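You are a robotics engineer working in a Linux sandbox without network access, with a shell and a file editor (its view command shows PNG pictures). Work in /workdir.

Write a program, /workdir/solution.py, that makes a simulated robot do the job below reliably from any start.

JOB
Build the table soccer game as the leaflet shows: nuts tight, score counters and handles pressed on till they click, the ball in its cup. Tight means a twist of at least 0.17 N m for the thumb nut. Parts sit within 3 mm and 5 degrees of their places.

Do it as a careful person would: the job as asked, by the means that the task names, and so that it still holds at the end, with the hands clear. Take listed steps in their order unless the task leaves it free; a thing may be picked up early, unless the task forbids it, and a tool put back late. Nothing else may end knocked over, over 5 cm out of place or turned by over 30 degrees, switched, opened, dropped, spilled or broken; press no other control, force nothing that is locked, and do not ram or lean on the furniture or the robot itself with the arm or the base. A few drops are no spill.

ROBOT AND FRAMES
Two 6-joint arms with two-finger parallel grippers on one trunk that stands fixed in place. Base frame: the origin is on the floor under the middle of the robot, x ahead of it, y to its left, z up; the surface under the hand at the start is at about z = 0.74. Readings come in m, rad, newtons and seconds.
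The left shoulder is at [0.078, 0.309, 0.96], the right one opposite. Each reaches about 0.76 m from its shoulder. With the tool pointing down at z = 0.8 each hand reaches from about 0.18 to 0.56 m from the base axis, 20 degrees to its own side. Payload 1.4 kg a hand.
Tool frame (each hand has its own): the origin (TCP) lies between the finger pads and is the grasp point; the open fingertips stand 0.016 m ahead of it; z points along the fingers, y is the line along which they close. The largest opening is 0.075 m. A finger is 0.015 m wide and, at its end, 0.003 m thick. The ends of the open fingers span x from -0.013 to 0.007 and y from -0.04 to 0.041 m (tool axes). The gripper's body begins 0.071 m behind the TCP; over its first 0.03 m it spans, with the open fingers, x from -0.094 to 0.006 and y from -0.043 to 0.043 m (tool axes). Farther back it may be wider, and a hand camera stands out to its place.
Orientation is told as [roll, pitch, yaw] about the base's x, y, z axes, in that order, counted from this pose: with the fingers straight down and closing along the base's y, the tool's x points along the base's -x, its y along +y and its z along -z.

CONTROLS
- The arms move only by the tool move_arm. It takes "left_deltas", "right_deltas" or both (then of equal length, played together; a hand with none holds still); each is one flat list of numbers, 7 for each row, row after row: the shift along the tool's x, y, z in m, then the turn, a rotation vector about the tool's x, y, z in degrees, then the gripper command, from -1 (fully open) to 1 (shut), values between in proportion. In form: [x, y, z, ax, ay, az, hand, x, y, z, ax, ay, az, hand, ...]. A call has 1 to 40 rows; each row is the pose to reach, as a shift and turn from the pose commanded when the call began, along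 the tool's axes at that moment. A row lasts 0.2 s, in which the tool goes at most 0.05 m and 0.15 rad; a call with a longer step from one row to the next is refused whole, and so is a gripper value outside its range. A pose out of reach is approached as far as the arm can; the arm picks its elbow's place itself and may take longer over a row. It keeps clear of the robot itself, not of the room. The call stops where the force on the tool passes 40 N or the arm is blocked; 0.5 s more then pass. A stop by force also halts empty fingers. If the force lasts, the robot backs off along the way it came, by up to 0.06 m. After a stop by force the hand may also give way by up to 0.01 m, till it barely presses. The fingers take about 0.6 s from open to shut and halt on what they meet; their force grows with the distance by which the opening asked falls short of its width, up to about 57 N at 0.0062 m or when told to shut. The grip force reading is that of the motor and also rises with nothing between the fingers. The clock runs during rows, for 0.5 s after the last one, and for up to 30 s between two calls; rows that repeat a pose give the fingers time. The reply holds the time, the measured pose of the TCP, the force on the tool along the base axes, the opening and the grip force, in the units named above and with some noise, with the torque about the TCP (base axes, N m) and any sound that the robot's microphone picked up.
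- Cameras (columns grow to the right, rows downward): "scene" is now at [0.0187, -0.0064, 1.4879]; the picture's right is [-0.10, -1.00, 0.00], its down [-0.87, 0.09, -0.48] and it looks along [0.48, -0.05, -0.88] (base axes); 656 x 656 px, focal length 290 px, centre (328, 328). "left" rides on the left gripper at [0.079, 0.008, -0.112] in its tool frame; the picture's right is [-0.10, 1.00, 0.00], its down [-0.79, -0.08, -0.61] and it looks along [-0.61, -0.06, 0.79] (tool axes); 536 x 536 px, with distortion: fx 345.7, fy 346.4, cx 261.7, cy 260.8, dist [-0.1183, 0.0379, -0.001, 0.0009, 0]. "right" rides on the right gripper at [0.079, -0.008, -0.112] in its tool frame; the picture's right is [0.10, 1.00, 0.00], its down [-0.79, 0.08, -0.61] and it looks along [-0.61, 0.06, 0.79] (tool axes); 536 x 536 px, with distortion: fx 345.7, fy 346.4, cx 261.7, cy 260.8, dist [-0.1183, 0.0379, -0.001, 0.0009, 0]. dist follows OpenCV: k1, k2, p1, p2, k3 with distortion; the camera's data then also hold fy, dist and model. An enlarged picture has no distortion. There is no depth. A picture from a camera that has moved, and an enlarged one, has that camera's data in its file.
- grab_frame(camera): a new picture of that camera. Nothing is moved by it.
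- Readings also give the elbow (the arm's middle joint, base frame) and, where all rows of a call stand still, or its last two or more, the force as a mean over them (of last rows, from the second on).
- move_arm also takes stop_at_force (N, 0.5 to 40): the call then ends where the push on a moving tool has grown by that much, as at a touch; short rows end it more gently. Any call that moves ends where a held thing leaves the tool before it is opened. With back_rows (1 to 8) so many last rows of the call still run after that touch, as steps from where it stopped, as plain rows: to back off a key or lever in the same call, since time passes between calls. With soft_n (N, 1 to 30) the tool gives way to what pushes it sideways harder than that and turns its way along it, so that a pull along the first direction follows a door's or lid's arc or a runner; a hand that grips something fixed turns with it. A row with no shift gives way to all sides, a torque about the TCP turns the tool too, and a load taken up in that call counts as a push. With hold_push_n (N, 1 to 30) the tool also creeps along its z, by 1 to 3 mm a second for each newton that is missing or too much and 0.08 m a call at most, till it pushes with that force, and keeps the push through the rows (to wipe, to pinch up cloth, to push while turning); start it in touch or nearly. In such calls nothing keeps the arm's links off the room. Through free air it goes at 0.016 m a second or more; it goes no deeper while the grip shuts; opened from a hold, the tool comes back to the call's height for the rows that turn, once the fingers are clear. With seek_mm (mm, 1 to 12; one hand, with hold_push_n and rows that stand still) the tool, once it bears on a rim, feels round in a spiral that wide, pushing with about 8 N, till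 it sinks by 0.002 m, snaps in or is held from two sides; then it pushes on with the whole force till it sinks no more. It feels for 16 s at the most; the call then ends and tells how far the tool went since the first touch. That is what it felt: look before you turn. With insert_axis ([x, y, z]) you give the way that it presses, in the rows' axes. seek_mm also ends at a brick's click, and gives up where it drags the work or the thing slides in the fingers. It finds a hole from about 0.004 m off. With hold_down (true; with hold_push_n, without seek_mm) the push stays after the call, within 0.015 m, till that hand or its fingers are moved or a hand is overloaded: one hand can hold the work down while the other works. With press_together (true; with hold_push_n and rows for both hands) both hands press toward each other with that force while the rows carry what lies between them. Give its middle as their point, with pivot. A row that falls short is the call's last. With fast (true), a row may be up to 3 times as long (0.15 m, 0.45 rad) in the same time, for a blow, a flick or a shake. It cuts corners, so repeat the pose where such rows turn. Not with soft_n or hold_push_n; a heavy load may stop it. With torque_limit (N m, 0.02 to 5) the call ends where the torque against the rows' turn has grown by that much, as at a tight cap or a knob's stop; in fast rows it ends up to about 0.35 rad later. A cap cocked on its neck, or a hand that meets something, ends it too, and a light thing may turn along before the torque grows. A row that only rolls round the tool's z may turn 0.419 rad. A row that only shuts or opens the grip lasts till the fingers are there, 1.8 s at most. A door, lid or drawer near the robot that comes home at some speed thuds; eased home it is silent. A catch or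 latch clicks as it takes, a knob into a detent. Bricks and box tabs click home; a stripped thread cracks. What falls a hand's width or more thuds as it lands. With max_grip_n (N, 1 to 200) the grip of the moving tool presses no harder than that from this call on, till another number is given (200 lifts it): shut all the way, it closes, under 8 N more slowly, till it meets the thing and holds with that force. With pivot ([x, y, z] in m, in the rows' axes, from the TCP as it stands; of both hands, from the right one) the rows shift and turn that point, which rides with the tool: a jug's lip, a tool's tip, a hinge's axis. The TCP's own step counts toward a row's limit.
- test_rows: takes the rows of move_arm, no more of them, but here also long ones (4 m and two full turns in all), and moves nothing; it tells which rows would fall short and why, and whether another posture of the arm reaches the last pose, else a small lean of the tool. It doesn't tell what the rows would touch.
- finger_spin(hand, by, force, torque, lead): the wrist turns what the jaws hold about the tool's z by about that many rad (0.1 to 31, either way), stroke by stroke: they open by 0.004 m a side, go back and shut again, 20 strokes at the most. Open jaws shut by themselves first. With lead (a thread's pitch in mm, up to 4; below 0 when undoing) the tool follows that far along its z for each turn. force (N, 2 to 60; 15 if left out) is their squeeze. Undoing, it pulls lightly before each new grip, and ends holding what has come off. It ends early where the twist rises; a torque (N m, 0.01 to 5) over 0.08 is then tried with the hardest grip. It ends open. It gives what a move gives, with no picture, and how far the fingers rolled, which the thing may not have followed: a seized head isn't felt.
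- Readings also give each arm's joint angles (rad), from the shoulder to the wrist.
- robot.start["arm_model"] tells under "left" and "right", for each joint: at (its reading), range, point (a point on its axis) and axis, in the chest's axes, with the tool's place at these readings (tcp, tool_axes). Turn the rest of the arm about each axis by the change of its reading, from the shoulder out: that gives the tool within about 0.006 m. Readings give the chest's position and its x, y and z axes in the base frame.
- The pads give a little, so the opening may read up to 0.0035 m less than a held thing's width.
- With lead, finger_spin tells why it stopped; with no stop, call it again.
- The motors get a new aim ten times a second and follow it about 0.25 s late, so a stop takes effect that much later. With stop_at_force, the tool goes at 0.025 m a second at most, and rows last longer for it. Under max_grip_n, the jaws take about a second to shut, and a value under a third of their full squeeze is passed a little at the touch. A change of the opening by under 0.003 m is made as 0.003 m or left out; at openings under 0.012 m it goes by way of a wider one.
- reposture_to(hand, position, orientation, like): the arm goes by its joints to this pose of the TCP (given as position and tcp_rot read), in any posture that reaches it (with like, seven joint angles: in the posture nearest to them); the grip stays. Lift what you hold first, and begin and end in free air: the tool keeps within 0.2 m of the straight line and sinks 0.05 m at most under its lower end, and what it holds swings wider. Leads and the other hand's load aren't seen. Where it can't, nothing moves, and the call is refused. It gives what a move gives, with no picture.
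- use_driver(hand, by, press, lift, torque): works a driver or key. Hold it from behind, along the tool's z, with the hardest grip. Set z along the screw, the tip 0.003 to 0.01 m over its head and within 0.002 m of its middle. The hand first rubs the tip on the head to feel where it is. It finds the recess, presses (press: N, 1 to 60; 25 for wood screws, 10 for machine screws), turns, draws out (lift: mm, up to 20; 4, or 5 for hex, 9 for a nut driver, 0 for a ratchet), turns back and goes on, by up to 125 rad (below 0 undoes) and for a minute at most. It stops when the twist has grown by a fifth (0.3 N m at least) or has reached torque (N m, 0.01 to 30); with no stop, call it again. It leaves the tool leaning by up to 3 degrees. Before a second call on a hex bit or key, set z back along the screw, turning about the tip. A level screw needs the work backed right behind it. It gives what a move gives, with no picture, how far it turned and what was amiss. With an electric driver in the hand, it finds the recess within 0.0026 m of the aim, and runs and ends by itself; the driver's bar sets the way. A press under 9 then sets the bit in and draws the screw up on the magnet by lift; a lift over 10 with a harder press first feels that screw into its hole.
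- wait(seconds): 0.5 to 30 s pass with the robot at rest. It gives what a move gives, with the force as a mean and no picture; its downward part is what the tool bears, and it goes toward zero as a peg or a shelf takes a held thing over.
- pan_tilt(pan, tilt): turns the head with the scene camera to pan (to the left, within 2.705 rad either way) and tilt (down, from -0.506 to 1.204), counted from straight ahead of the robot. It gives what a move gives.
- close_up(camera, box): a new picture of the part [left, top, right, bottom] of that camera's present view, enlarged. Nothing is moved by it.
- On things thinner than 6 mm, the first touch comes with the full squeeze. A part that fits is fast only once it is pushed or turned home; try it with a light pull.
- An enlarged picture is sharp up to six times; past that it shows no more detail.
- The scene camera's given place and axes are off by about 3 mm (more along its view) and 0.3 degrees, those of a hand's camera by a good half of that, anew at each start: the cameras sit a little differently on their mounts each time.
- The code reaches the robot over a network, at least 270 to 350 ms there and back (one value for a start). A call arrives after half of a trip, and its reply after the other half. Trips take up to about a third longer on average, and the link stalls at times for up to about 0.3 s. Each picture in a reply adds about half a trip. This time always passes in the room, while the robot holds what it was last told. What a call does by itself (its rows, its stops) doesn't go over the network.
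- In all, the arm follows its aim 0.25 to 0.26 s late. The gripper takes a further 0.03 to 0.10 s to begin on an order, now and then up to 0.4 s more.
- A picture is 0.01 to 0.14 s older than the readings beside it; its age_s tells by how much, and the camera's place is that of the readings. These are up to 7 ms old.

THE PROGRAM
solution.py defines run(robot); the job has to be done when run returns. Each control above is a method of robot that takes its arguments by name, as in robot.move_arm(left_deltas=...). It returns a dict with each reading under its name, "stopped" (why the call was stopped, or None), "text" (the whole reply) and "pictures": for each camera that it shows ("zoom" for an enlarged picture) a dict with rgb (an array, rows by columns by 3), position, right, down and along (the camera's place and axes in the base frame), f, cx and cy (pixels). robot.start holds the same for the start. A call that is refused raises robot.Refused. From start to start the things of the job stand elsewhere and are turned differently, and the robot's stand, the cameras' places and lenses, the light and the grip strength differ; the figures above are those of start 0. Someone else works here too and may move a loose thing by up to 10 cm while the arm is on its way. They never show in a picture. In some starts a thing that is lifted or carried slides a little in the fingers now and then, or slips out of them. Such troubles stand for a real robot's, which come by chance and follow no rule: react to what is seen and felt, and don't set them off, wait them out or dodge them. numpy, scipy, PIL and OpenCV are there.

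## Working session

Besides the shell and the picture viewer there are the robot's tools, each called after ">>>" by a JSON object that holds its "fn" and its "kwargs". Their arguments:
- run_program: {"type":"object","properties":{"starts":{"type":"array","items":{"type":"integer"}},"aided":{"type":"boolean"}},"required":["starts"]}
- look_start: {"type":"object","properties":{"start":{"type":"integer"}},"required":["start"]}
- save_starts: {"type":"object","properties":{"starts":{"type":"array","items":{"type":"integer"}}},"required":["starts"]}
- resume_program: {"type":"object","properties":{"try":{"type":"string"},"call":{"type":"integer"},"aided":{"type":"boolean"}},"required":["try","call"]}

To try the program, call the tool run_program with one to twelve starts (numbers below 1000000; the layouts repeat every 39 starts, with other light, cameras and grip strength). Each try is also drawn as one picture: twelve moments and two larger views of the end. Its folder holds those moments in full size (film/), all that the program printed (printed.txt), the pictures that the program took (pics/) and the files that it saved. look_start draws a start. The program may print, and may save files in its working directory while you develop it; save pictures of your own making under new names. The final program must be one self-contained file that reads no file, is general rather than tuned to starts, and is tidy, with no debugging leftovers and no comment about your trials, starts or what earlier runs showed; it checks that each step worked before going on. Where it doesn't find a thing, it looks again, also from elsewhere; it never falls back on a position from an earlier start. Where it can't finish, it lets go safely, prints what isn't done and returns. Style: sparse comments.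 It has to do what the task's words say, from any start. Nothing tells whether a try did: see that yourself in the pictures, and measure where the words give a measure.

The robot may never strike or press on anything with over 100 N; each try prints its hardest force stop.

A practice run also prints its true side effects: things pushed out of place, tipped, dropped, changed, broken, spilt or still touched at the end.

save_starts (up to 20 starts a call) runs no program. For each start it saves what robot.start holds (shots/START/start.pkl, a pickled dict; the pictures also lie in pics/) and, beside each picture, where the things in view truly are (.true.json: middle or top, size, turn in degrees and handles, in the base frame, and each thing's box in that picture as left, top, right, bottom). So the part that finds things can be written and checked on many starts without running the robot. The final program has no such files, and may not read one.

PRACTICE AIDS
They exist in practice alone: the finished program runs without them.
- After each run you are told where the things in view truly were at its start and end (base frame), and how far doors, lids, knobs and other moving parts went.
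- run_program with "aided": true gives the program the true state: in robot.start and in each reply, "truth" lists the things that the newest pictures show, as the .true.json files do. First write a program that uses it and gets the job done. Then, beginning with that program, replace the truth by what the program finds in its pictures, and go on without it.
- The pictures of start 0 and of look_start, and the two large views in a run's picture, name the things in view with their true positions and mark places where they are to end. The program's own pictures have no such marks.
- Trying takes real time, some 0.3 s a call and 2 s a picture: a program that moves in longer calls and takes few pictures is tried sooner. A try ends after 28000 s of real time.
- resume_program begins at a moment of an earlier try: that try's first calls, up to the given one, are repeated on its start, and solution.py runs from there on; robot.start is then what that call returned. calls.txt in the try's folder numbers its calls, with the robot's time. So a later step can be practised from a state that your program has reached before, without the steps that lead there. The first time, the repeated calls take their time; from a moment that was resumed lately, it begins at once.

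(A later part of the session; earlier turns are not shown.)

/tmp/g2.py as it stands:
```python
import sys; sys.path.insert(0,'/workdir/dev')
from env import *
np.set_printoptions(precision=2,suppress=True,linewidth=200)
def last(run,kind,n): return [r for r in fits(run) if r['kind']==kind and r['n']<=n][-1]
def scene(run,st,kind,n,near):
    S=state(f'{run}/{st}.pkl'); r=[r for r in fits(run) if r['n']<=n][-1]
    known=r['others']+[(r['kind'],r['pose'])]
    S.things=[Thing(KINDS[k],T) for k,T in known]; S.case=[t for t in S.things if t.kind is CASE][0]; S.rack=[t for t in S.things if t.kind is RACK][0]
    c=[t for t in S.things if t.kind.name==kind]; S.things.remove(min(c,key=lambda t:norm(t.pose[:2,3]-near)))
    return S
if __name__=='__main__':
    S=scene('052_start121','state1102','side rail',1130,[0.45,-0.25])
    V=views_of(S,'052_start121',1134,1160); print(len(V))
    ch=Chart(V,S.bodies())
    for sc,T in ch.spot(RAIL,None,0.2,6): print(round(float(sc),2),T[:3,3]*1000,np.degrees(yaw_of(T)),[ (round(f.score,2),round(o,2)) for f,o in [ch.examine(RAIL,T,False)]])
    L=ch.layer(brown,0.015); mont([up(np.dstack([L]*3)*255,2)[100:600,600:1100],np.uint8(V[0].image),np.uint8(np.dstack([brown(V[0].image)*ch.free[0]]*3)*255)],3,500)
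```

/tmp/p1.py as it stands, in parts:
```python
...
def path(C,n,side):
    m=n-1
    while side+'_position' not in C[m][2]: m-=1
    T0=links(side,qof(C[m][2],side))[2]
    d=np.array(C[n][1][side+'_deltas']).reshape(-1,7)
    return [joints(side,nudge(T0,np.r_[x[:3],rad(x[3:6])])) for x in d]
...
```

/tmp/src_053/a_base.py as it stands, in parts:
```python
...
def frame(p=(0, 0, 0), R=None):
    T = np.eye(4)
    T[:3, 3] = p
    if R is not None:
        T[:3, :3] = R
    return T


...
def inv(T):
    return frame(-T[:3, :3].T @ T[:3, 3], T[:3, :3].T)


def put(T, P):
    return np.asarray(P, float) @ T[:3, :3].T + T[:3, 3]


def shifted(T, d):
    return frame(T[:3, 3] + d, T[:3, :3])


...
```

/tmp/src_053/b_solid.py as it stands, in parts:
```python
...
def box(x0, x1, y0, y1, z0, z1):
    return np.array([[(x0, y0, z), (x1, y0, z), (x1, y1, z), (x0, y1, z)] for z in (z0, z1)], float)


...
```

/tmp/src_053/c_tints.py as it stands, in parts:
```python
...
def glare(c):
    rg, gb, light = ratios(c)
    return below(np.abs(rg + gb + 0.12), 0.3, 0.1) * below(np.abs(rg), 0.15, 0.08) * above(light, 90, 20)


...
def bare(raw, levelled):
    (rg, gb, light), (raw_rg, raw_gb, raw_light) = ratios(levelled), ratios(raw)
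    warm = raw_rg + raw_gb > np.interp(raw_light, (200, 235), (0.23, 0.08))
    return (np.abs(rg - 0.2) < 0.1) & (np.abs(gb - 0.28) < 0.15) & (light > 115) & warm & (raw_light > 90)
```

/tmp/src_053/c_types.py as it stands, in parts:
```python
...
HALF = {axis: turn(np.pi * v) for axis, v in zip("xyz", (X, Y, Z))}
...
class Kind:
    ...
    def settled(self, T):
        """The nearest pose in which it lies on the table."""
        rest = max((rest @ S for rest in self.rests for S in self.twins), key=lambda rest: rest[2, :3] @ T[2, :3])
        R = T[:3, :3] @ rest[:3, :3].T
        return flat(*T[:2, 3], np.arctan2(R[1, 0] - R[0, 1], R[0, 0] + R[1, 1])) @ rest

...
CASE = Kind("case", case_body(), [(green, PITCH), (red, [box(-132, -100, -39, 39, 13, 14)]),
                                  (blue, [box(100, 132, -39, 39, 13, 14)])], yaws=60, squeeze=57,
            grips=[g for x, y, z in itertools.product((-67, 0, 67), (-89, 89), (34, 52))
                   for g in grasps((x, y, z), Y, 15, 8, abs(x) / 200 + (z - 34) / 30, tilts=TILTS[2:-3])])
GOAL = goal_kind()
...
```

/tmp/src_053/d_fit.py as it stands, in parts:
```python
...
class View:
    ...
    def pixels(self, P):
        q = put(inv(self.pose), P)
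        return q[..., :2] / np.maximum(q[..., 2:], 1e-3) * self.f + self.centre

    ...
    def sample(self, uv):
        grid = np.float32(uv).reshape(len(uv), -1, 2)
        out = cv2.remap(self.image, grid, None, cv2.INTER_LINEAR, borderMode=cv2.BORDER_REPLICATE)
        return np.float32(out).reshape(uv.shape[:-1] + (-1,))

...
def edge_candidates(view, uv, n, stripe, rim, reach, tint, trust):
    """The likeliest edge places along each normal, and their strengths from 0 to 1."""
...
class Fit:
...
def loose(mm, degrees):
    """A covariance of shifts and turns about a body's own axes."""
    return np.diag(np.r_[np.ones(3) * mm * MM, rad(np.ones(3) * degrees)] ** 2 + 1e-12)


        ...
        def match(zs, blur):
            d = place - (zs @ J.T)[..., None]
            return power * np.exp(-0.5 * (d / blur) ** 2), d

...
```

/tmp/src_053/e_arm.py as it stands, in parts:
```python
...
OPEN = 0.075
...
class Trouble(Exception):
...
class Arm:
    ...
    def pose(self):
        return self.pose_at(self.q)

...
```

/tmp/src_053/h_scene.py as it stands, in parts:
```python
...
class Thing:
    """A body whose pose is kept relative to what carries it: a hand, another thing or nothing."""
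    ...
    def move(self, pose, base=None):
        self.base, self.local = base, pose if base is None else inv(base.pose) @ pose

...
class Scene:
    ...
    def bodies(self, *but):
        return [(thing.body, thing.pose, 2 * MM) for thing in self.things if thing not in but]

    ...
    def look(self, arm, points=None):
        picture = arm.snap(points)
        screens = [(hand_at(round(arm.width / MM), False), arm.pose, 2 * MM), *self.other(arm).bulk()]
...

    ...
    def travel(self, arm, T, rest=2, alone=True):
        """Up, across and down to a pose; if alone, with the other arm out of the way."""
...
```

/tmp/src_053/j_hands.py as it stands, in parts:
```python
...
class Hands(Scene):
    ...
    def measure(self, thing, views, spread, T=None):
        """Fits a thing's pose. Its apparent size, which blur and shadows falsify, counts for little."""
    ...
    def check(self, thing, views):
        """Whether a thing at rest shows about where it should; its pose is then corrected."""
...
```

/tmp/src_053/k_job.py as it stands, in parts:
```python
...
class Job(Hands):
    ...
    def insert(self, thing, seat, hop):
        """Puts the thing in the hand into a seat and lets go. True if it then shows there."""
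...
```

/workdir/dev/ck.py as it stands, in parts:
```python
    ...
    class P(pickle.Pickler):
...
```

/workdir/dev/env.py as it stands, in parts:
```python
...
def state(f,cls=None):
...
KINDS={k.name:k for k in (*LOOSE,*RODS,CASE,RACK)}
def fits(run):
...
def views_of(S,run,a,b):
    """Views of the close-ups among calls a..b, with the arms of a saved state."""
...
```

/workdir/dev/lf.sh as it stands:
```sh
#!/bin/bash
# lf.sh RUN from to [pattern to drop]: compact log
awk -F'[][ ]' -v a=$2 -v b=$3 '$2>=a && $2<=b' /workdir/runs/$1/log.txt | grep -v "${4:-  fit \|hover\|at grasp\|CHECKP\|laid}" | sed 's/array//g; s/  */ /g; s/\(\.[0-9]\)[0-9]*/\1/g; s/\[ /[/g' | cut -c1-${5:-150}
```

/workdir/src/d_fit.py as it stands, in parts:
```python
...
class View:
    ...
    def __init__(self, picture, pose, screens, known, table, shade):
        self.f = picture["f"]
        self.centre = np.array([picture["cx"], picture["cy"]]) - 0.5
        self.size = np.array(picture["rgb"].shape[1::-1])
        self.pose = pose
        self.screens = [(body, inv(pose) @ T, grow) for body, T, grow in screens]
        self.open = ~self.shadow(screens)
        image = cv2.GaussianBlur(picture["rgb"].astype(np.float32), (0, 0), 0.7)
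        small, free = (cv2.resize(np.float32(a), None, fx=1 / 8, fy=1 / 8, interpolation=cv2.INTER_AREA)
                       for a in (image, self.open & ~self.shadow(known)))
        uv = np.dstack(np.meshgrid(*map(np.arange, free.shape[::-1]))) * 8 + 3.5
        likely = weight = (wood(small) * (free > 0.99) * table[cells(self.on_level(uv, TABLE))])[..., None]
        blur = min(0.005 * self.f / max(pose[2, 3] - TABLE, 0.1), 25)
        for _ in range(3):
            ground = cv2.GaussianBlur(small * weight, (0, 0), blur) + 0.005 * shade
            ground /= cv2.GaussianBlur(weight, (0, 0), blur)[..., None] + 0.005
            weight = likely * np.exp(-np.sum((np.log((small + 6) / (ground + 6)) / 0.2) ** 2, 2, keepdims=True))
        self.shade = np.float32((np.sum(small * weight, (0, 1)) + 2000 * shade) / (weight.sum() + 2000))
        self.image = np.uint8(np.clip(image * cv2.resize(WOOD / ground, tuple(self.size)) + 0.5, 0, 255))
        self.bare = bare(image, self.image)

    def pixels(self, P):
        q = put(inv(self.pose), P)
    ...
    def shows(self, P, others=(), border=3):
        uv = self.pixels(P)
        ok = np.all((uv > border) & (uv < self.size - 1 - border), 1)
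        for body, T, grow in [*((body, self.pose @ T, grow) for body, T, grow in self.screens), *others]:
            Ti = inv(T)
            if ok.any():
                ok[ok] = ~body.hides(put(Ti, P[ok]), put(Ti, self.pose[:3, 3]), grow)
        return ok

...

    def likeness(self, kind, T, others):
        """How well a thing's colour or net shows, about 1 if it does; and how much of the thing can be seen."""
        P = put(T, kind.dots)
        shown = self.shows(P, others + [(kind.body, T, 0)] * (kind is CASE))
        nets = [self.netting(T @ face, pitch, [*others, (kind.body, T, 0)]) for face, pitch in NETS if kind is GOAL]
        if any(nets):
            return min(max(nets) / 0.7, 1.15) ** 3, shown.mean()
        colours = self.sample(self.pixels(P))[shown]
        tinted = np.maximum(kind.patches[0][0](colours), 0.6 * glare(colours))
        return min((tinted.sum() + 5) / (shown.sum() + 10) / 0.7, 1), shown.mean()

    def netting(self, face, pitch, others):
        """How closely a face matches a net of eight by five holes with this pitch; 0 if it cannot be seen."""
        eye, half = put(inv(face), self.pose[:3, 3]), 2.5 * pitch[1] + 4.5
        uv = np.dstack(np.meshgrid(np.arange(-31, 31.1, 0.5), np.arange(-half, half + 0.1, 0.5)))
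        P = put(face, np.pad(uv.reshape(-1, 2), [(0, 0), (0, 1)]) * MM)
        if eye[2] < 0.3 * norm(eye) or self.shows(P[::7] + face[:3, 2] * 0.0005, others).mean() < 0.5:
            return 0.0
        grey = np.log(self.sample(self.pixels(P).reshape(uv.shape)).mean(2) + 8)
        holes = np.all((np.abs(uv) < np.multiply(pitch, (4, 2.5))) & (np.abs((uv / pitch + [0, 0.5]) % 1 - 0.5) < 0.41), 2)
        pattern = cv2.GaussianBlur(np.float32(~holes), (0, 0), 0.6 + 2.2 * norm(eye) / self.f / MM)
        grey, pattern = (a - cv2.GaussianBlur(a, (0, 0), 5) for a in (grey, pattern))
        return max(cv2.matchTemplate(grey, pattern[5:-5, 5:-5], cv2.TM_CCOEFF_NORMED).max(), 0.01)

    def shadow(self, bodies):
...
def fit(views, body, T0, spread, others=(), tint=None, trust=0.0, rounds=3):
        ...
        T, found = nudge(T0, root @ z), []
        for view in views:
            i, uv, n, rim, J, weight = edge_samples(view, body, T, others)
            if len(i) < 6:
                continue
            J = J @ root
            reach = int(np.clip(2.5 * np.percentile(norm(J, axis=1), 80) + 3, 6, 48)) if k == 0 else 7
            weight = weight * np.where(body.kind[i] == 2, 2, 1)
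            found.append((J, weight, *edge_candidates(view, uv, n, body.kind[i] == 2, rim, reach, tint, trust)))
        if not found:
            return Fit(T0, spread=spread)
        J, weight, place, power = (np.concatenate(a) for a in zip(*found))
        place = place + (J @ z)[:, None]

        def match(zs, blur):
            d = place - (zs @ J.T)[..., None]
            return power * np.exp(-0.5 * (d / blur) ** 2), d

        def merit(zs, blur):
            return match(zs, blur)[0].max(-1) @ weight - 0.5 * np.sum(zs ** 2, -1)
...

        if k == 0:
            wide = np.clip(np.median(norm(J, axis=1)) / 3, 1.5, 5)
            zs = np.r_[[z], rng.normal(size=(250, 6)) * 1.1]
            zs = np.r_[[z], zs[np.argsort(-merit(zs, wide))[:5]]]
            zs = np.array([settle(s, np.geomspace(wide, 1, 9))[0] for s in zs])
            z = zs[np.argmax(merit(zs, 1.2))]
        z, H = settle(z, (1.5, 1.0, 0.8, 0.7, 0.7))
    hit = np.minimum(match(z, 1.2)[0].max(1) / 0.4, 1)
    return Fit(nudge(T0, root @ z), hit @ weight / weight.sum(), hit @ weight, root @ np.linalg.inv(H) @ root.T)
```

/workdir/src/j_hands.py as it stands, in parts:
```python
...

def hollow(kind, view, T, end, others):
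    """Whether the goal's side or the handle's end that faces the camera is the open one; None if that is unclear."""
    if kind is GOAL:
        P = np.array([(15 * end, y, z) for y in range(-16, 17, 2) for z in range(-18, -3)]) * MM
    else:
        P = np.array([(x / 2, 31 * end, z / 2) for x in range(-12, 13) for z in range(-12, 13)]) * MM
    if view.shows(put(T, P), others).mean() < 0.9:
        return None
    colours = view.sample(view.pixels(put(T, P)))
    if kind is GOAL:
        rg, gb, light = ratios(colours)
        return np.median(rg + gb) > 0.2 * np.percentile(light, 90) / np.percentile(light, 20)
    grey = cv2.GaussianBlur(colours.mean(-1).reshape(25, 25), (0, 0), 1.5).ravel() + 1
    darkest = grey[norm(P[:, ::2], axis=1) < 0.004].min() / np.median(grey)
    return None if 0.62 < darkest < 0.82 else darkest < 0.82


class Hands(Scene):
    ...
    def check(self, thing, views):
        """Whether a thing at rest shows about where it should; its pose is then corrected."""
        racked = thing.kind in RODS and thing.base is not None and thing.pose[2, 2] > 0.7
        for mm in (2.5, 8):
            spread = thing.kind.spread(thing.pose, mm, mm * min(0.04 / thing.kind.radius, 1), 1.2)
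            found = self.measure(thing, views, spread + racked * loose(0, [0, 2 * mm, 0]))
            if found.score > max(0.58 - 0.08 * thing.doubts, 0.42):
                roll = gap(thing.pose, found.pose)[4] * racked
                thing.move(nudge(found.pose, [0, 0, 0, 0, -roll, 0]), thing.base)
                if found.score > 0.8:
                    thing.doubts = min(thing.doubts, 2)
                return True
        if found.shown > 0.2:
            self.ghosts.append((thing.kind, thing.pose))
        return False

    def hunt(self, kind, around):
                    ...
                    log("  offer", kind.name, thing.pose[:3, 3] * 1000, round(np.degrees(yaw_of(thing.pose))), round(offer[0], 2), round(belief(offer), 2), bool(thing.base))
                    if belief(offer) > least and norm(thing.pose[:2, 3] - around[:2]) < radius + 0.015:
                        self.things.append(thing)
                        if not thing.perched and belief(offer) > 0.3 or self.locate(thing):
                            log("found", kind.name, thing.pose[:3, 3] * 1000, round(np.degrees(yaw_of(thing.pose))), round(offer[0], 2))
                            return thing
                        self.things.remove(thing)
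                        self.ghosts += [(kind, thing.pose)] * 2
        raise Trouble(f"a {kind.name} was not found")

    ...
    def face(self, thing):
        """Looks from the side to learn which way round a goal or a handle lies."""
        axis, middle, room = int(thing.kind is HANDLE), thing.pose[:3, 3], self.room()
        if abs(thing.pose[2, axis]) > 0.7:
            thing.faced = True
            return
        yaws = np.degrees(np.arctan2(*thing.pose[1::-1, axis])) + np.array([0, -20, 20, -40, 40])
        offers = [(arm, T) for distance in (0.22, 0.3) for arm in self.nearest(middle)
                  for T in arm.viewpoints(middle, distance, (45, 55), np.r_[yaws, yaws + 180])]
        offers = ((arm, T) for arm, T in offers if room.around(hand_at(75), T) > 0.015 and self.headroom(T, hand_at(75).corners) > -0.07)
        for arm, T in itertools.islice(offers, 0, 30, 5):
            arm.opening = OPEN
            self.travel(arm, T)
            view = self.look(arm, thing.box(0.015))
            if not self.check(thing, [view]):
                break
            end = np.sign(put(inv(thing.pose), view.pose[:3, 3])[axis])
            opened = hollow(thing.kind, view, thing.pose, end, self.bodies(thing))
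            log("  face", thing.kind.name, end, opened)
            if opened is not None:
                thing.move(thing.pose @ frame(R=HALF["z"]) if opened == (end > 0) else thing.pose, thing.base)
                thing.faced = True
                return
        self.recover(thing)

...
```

```bash
cd /workdir; export OMP_NUM_THREADS=1; python3 - <<'E'
import sys; sys.path.insert(0,'/tmp'); from ed import *
sub('d_fit','''        self.bare = bare(image, self.image)
''','''        self.bare = bare(image, self.image)
        self.clipped = cv2.erode(np.uint8(image.min(2) > 246), np.ones((5, 5)))
''')
sub('d_fit','''    def likeness(self, kind, T, others):''','''    def dazzled(self, uv):
        """Whether all is pure white round these pixels, so that a white thing cannot be made out there."""
        return self.clipped[tuple(np.clip(np.int32(uv), 0, self.size - 1).T[::-1])]

    def likeness(self, kind, T, others):''')
sub('d_fit','''        colours = self.sample(self.pixels(P))[shown]
        tinted = np.maximum(kind.patches[0][0](colours), 0.6 * glare(colours))
''','''        uv = self.pixels(P)
        colours = self.sample(uv)
        tinted = np.max([kind.patches[0][0](colours), 0.6 * glare(colours), 0.6 * self.dazzled(uv) * (kind is GOAL)], 0)[shown]
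''')
sub('d_fit','''        return max(cv2.matchTemplate(grey, pattern[5:-5, 5:-5], cv2.TM_CCOEFF_NORMED).max(), 0.01)
''','''        match = max(cv2.matchTemplate(grey, pattern[5:-5, 5:-5], cv2.TM_CCOEFF_NORMED).max(), 0.01)
        return match * (match > 0.7 or self.dazzled(self.pixels(P[holes.ravel()])).mean() < 0.2)
''')
sub('d_fit','''            found.append((J, weight, *edge_candidates(view, uv, n, body.kind[i] == 2, rim, reach, tint, trust)))''',
'''            veiled = view.dazzled(uv) * (tint is white)
            found.append((J, weight, veiled, *edge_candidates(view, uv, n, body.kind[i] == 2, rim, reach, tint, trust)))''')
sub('d_fit','J, weight, place, power = (','J, weight, veiled, place, power = (')
sub('d_fit','hit = np.minimum(match(z, 1.2)[0].max(1) / 0.4, 1)','hit = np.clip(match(z, 1.2)[0].max(1) / 0.4, 0.35 * veiled, 1)')
sub('j_hands','''            found = self.measure(thing, views, spread + racked * loose(0, [0, 2 * mm, 0]))
''','''            found = self.measure(thing, views, spread + racked * loose(0, [0, 2 * mm, 0]))
            if thing.kind is GOAL and not thing.faced and abs(thing.pose[2, 0]) < 0.7:
                about = self.measure(thing, views, spread, thing.pose @ ABOUT)
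                about.pose = about.pose @ ABOUT
                found = max(found, about, key=lambda found: found.score)
''')
sub('j_hands','thing.move(thing.pose @ frame(R=HALF["z"]) if opened','thing.move(thing.pose @ ABOUT if opened')
sub('j_hands','''def hollow(kind''','''ABOUT = frame(R=HALF["z"])


def hollow(kind''')
sub('j_hands','''        for arm, T in itertools.islice(offers, 0, 30, 5):
            arm.opening = OPEN
            self.travel(arm, T)
            view = self.look(arm, thing.box(0.015))
            if not self.check(thing, [view]):
                break
''','''        shown = False
        for arm, T in itertools.islice(offers, 0, 30, 5):
            arm.opening = OPEN
            self.travel(arm, T)
            view = self.look(arm, thing.box(0.015))
            if not self.check(thing, [view]):
                if shown:
                    continue
                break
            shown = True
''')
sub('j_hands','''        raise Trouble(f"a {kind.name} was not found")''','''        self.ghosts = [(k, T) for k, T in self.ghosts if k is not kind]
        raise Trouble(f"a {kind.name} was not found")''')
E
cat > /tmp/h3.py <<'E'
import sys; sys.path.insert(0,'/tmp')
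from g2 import *
run='053_start134'; st=sorted(glob.glob(f'/workdir/runs/{run}/state*.pkl'))[0]
F=fits(run)
for n in (64,96,98,108,162,164,167,258,266,268,330):
    r=[r for r in F if r['kind']=='goal' and r['n']==n][0]
    S=state(st); S.things=[Thing(KINDS[k],T) for k,T in r['others']]; S.case=[t for t in S.things if t.kind is CASE][0]
    th=Thing(GOAL,GOAL.settled(r['pose'])); S.things.append(th); V=views_of(S,run,n,n)
    print(n); ok=S.check(th,V); end=np.sign(put(inv(th.pose),V[0].pose[:3,3])[0]); print('   ->',ok,end,hollow(GOAL,V[0],th.pose,end,S.bodies(th)))
    th.move(shifted(GOAL.settled(r['pose']),np.array([.0,-.06,0]))); lg=log; log=lambda *a:None; print('   displaced',S.check(th,V)); log=lg
E
python3 /tmp/h3.py
```

```text
64
  fit goal [ 0.03  0.   -0.15 -0.35 -1.64  0.01] 0.7 = 0.49 1 119
  fit goal [-0.4  -0.09 -0.21  0.27 -0.01  0.17] 0.95 = 0.6 1.52 111
   -> True -1.0 False
  fit goal [-0.91 -0.81 -0.44 -0.14  0.   -0.98] 0.01 = 0.08 0.0 11
  fit goal [ 2.74 -0.04 -0.18  0.3   0.11 -4.17] 0.02 = 0.12 0.0 16
  fit goal [ 5.41  5.52 -0.49 -0.49 -0.02 -4.11] 0.05 = 0.17 0.01 25
  fit goal [ 1.8  -5.54  0.02  0.15 -0.04 -1.86] 0.02 = 0.11 0.0 15
   displaced False
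96
  fit goal [ 0.07  0.    0.37  0.54  0.71 -0.01] 0.94 = 0.58 1.52 76
  fit goal [ 0.75 -0.03  0.07 -0.32  0.15  0.42] 0.97 = 0.62 1.52 110
   -> True 1.0 None
  fit goal [0. 0. 0. 0. 0. 0.] 0.0 = 0.0 0.34 0
  fit goal [-0.06 -0.   -0.01  0.   -0.   -0.02] 0.05 = 0.01 0.2 1
  fit goal [0. 0. 0. 0. 0. 0.] 0.0 = 0.0 0.34 0
  fit goal [-3.33 -0.   -0.04 -0.   -0.01  0.23] 0.09 = 0.03 0.24 1
   displaced False
98
  fit goal [-0.02 -0.01 -0.34  0.41 -0.81 -0.13] 0.57 = 0.53 0.62 66
  fit goal [-0.28  0.13 -0.31 -0.21  0.03  0.01] 0.55 = 0.55 0.55 68
  fit goal [-0.02 -0.02 -0.34  0.4  -0.81 -0.13] 0.57 = 0.53 0.62 66
  fit goal [-0.35  0.16 -0.27 -0.21  0.01  0.02] 0.55 = 0.55 0.55 68
   -> False 1.0 None
  fit goal [0. 0. 0. 0. 0. 0.] 0.0 = 0.0 0.1 0
  fit goal [-0.66  0.   -0.13  0.   -0.02 -0.06] 0.02 = 0.01 0.08 1
  fit goal [-1.86  0.    0.05 -0.   -0.   -0.37] 0.01 = 0.0 0.09 0
  fit goal [-6.76 -3.94 -0.89 -0.08  0.16  3.17] 0.05 = 0.02 0.1 2
   displaced False
108
  fit goal [ 1.6   0.03  0.05 -0.04 -1.6   0.05] 0.71 = 0.51 1 116
  fit goal [-1.93  0.06 -0.05  0.12  0.35 -0.09] 0.97 = 0.61 1.52 122
   -> True -1.0 False
  fit goal [ 0.87  2.41 -0.09 -0.11  0.05 -1.11] 0.0 = 0.04 0.0 7
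  fit goal [-1.93 -1.86  0.2   0.09 -0.07 -3.58] 0.01 = 0.08 0.0 12
  fit goal [ 0.3   8.9  -0.18 -0.2   0.03 -3.11] 0.0 = 0.07 0.0 12
  fit goal [-0.97 -8.58 -0.4  -0.01 -0.17 -2.01] 0.01 = 0.08 0.0 13
   displaced False
162
  fit goal [-0.02  0.01 -0.2   0.12 -1.07  0.  ] 0.81 = 0.6 1.1 99
  fit goal [ 0.09  0.01 -0.19 -0.13  0.6   0.27] 0.83 = 0.63 1.09 120
   -> True 1.0 None
  fit goal [ 0.   -0.15 -0.   -0.   -0.    0.04] 0.0 = 0.0 0.1 0
  fit goal [-2.26 -0.18 -0.27  0.04 -0.04 -1.26] 0.04 = 0.02 0.09 2
  fit goal [ 7.8  -1.69 -0.08 -0.    0.02 -1.39] 0.06 = 0.03 0.12 2
  fit goal [-6.36 -1.99  0.1   0.04 -0.13 -4.67] 0.07 = 0.03 0.14 2
   displaced False
164
  fit goal [ 0.32  0.02  0.29  0.41 -0.98  0.01] 0.78 = 0.56 1.09 50
  fit goal [-0.15 -0.01  0.19 -0.33  0.86  0.32] 0.77 = 0.55 1.06 50
   -> True 1.0 None
  fit goal [0. 0. 0. 0. 0. 0.] 0.0 = 0.0 0.38 0
  fit goal [-0.54 -0.   -0.12  0.01 -0.01 -0.09] 0.05 = 0.01 0.21 1
  fit goal [0. 0. 0. 0. 0. 0.] 0.0 = 0.0 0.38 0
  fit goal [-1.72 -0.   -0.04  0.   -0.   -0.38] 0.05 = 0.01 0.21 1
   displaced False
167
  fit goal [-0.01  0.01 -0.54 -0.05 -1.11 -0.13] 0.88 = 0.5 1.52 122
  fit goal [ 0.4  -0.09 -0.5  -0.09  0.44 -0.15] 1.03 = 0.69 1.52 129
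   -> True -1.0 False
  fit goal [-1.25 -0.19 -0.36  0.06  0.   -1.35] 0.07 = 0.05 0.1 7
  fit goal [ 0.94 -0.02 -0.07 -0.09  0.03 -0.22] 0.01 = 0.1 0.0 11
  fit goal [ 7.62 -3.94 -0.24 -0.25  0.08  5.03] 0.06 = 0.06 0.07 7
  fit goal [18.66 -1.49 -0.41  0.1  -0.06 -0.48] 0.03 = 0.11 0.01 18
   displaced False
258
  fit goal [ 0.06 -0.04 -0.13 -0.02  0.38 -0.01] 0.67 = 0.45 1 105
  fit goal [-0.09 -0.19 -0.1   0.86  0.09 -0.89] 0.93 = 0.57 1.52 111
   -> True -1.0 None
  fit goal [ 0.5   0.   -0.32  0.02  0.18 -0.13] 0.01 = 0.06 0.0 10
  fit goal [-0.5  -0.   -0.32 -0.02 -0.18 -0.13] 0.01 = 0.07 0.0 10
  fit goal [ 0.55 -0.24 -0.38  0.01  0.18 -0.15] 0.01 = 0.06 0.0 10
  fit goal [-0.55  0.24 -0.38 -0.01 -0.18 -0.15] 0.01 = 0.07 0.0 10
   displaced False
266
  fit goal [ 0.15 -0.12 -0.28  0.59  0.1  -0.01] 0.93 = 0.57 1.52 112
  fit goal [-0.15 -0.04 -0.33 -0.06  0.31  0.52] 0.67 = 0.45 1 106
   -> True 1.0 None
  fit goal [-0.45 -0.   -0.13  0.02 -0.09  0.52] 0.03 = 0.07 0.01 10
  fit goal [ 0.44  0.13 -0.14 -0.02  0.08  0.54] 0.01 = 0.06 0.0 10
  fit goal [-0.59 -2.49 -0.26 -0.01 -0.08  0.3 ] 0.0 = 0.07 0.0 9
  fit goal [ 0.61  2.59 -0.27  0.    0.1   0.26] 0.01 = 0.05 0.0 9
   displaced False
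268
  fit goal [-0.2  -0.17 -0.58 -0.2  -0.03 -0.03] 0.36 = 0.35 0.37 86
  fit goal [ 0.41  0.23 -0.76 -0.2   0.81 -0.24] 0.1 = 0.3 0.03 63
  fit goal [-0.24 -0.2  -0.55 -0.2  -0.03 -0.03] 0.36 = 0.35 0.37 86
  fit goal [ 0.49  0.3  -0.7  -0.21  0.81 -0.26] 0.1 = 0.3 0.03 63
   -> False -1.0 True
  fit goal [-1.29  0.11 -0.47 -0.05  0.08  0.32] 0.23 = 0.15 0.35 25
  fit goal [ 0.95  0.   -0.47  0.11 -0.05  0.96] 0.25 = 0.15 0.41 21
  fit goal [-0.46 -0.   -0.24 -0.03 -0.11  3.23] 0.23 = 0.15 0.36 26
  fit goal [-0.11  0.   -0.09  0.03  0.05  3.74] 0.26 = 0.15 0.44 21
   displaced False
330
  fit goal [-0.08 -0.06 -0.8  -0.2   0.06  0.03] 0.07 = 0.3 0.02 63
  fit goal [-1.02 -0.26 -0.64 -0.12 -0.02 -3.17] 0.39 = 0.34 0.43 81
  fit goal [-0.1  -0.08 -0.81 -0.2   0.07  0.04] 0.07 = 0.3 0.02 63
  fit goal [-1.11 -0.33 -0.53 -0.12 -0.03 -3.19] 0.39 = 0.34 0.43 80
   -> False 1.0 True
  fit goal [-0.39 -0.    0.15 -0.04 -0.   -0.49] 0.01 = 0.12 0.0 17
  fit goal [ 0.98  0.    0.19 -0.04  0.03  0.59] 0.0 = 0.11 0.0 20
  fit goal [-0.65  0.   -0.   -0.    0.   -0.18] 0.01 = 0.11 0.0 16
  fit goal [-7.58 -0.   -0.43  0.    0.07 -0.8 ] 0.0 = 0.11 0.0 20
   displaced False
```

```bash
cd /workdir; export OMP_NUM_THREADS=1; python3 - <<'E'
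import sys; sys.path.insert(0,'/tmp'); from ed import *
sub('j_hands','''        shown = False
''','''        strikes = 0
''')
sub('j_hands','''            if not self.check(thing, [view]):
                if shown:
                    continue
                break
            shown = True
''','''            strikes = 0 if self.check(thing, [view]) else strikes + 1
            if strikes > 1:
                break
''')
sub('j_hands','''            opened = hollow(thing.kind, view, thing.pose, end, self.bodies(thing))
''','''            opened = None if strikes else hollow(thing.kind, view, thing.pose, end, self.bodies(thing))
''')
E
dev/lf.sh 053_start135 95 117 "hover\|CHECKP\|offer\|fit case" | tail -12; dev/lf.sh 053_start135 225 340 | head -40;  dev/lf.sh 053_start135 895 1010 | head -40
```

```text
[107 247s] fit goal [-0.6 0.5 0.3 0.7 0.2 -0.4] 0.9 = 0.5 1.5 135
[107 247s] peck 0 sunk -3.1 track [0.3 -0.2 0.4] off [0.3 0.3 47.0 0.0 -0.0 -0.2]
[110 253s] fit goal [-0.9 0.6 0.4 0.8 0.5 -1.2] 0.9 = 0.5 1.5 133
[110 253s] peck 8 sunk 7.7 track [0.1 -0.0 -7.5] off [0.1 -0.1 36.3 0.2 0.1 -0.6]
[110 253s] slide 36.3 [0.1 -0.1 36.3 0.2 0.1 -0.6]
[111 257s] slide 0.5 [-1.4 0.3 0.4 0.1 0.2 -0.1]
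[116 262s] fit goal [-0.3 0.5 0.8 1.2 0.8 1.1] 0.9 = 0.5 1.5 127
[116 262s] fit goal [-0.4 1.0 1.6 1.2 0.9 1.1] 0.9 = 0.5 1.5 127
[116 262s] seated goal [-0.3 0.5 0.8 1.2 0.8 1.1] 0.9
[116 262s] DONE goal
[116 262s] stand goal 5.2 [425. -200.] -15 [1957074.4 0.1]
[116 262s] route goal 1 hops 7.9 right 18 checks [325. -375.] tilts 0.0 0.0
[229 518s] width 29.4 30.0 [0.2 0.1 0.5 -0.0 0.0 -0.2]
[235 528s] peck 0 sunk -5.8 track [1.6 -0.1 3.0] off [1.5 0.2 49.8 -0.1 -0.1 0.0]
[238 534s] peck 8 sunk 6.3 track [-0.7 -0.1 -6.1] off [-0.7 -0.5 37.6 0.1 0.1 -0.9]
[238 534s] slide 37.7 [-0.7 -0.5 37.6 0.1 0.1 -0.9]
[239 538s] slide -0.1 [-0.6 -0.3 -0.0 -0.0 -0.1 -0.0]
[244 542s] seated goal [-0.4 0.1 0.5 0.8 0.6 1.1] 1.0
[244 542s] DONE goal
[244 542s] stand red attack rod 1.9 [430. -140.] 15 [17.0 0.0]
[244 542s] route thumb nut 1 hops 3.4 right 42 checks [325. -360.] tilts 0.0 0.0
[254 573s] width 23.7 24.6 [1.6 0.0 0.2 0.0 -0.0 -0.0]
[261 592s] route handle 1 hops 3.7 right 14 checks [325. -450.] tilts 7.0 7.0
[270 617s] width 19.0 20.0 [-0.6 -0.8 -1.1 0.1 -0.3 0.1 ]
[277 636s] route case 1 hops 2.0 right 4 checks [430. -140.] tilts 0.0 0.0
[287 664s] width 11.7 15.0 [0.8 0.2 0.3 0.1 0. -0.1]
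[310 697s] case off [-0.5 -0.8 0. 0. 0. 0.0]
[310 697s] route handle 1 hops 3.7 right 8 checks [385. -330.] tilts 7.0 7.0
[319 719s] width 19.0 20.0 [0.3 -0.9 0.9 0.2 -0.0 0.0]
[326 737s] route red attack rod 1 hops 5.5 left 4 checks [462.5 -132.1] tilts 25.0 25.0
[336 761s] width 10.3 10.0 [-0.2 -0.1 -0.2 0.0 -0.0 -0.2]
[337 765s] TEST DROP red attack rod 8 of 32 [616.1 289.1 877.1]
[339 767s] TROUBLE the red attack rod was dropped
[898 2170s] width 17.0 18.0 [0.3 0.7 1.5 0.0 0.0 0.1]
[899 2176s] ['right hand out of reach, approached as far as the arm can: row 26 (row 26: joint 4 at its end (1 is at the shoulder); short by 0.0 m and
[902 2179s] ['right hand out of reach, approached as far as the arm can: row 1 (row 1: joint 4 at its end (1 is at the shoulder); short by 0.0 m and 0
[904 2182s] ['right hand out of reach, approached as far as the arm can: row 1 (row 1: joint 4 at its end (1 is at the shoulder); short by 0.0 m and 0
[906 2184s] TROUBLE a move was cut short
[909 2187s] ['right hand out of reach, approached as far as the arm can: row 1 (row 1: joint 4 at its end (1 is at the shoulder); short by 0.0 m and 0
[911 2189s] ['right hand out of reach, approached as far as the arm can: row 1 (row 1: joint 4 at its end (1 is at the shoulder); short by 0.0 m and 0
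[914 2192s] ['right hand out of reach, approached as far as the arm can: row 1 (row 1: joint 4 at its end (1 is at the shoulder); short by 0.0 m and 0
[916 2195s] ['right hand out of reach, approached as far as the arm can: row 1 (row 1: joint 4 at its end (1 is at the shoulder); short by 0.0 m and 0
[918 2197s] TROUBLE a move was cut short
[921 2200s] ['right hand out of reach, approached as far as the arm can: row 1 (row 1: joint 4 at its end (1 is at the shoulder); short by 0.0 m and 0
[923 2202s] ['right hand out of reach, approached as far as the arm can: row 1 (row 1: joint 4 at its end (1 is at the shoulder); short by 0.0 m and 0
[926 2206s] ['right hand out of reach, approached as far as the arm can: row 1 (row 1: joint 4 at its end (1 is at the shoulder); short by 0.0 m and 0
[928 2208s] ['right hand out of reach, approached as far as the arm can: row 1 (row 1: joint 4 at its end (1 is at the shoulder); short by 0.0 m and 0
[930 2210s] TROUBLE a move was cut short
[933 2213s] ['right hand out of reach, approached as far as the arm can: row 1 (row 1: joint 4 at its end (1 is at the shoulder); short by 0.0 m and 0
[935 2216s] ['right hand out of reach, approached as far as the arm can: row 1 (row 1: joint 4 at its end (1 is at the shoulder); short by 0.0 m and 0
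[938 2219s] ['right hand out of reach, approached as far as the arm can: row 1 (row 1: joint 4 at its end (1 is at the shoulder); short by 0.0 m and 0
[940 2221s] ['right hand out of reach, approached as far as the arm can: row 1 (row 1: joint 4 at its end (1 is at the shoulder); short by 0.0 m and 0
[942 2223s] TROUBLE a move was cut short
[945 2226s] ['right hand out of reach, approached as far as the arm can: row 1 (row 1: joint 4 at its end (1 is at the shoulder); short by 0.0 m and 0
[947 2229s] ['right hand out of reach, approached as far as the arm can: row 1 (row 1: joint 4 at its end (1 is at the shoulder); short by 0.0 m and 0
[950 2232s] ['right hand out of reach, approached as far as the arm can: row 1 (row 1: joint 4 at its end (1 is at the shoulder); short by 0.0 m and 0
[952 2234s] ['right hand out of reach, approached as far as the arm can: row 1 (row 1: joint 4 at its end (1 is at the shoulder); short by 0.0 m and 0
[954 2236s] TROUBLE a move was cut short
[957 2240s] ['right hand out of reach, approached as far as the arm can: row 1 (row 1: joint 4 at its end (1 is at the shoulder); short by 0.0 m and 0
[959 2242s] ['right hand out of reach, approached as far as the arm can: row 1 (row 1: joint 4 at its end (1 is at the shoulder); short by 0.0 m and 0
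[962 2245s] ['right hand out of reach, approached as far as the arm can: row 1 (row 1: joint 4 at its end (1 is at the shoulder); short by 0.0 m and 0
[964 2247s] ['right hand out of reach, approached as far as the arm can: row 1 (row 1: joint 4 at its end (1 is at the shoulder); short by 0.0 m and 0
[966 2249s] TROUBLE a move was cut short
[969 2252s] ['right hand out of reach, approached as far as the arm can: row 1 (row 1: joint 4 at its end (1 is at the shoulder); short by 0.0 m and 0
[971 2255s] ['right hand out of reach, approached as far as the arm can: row 1 (row 1: joint 4 at its end (1 is at the shoulder); short by 0.0 m and 0
[983 2279s] route side rail 1 hops 2.8 right 6 checks [405.3 -36.0] tilts 0.0 0.0
[983 2279s] route side rail 2 hops 33.5 left 28 checks [460. 180.] tilts 0.0 48.0
[992 2302s] width 16.8 18.0 [0.4 1.1 -0.7 0.4 0.1 -0.2]
[998 2314s] peck 0 sunk -4.6 track [-0.7 -0.5 -0.4] off [0.9 0.8 28.5 0.5 0.6 0.0]
[1001 2319s] peck 8 sunk 7.4 track [0.8 0.4 -5.3] off [-1.0 -0.4 16.5 0.1 -0.2 0.1 ]
[1001 2319s] slide 16.6 [-1.0 -0.4 16.5 0.1 -0.2 0.1 ]
[1002 2323s] slide 1.2 [-1.0 0.0 1.1 -0.0 0.5 0.0]
[1007 2327s] seated side rail [-0.7 -0.8 -1.5 1.3 0.5 -0.0] 0.7
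```

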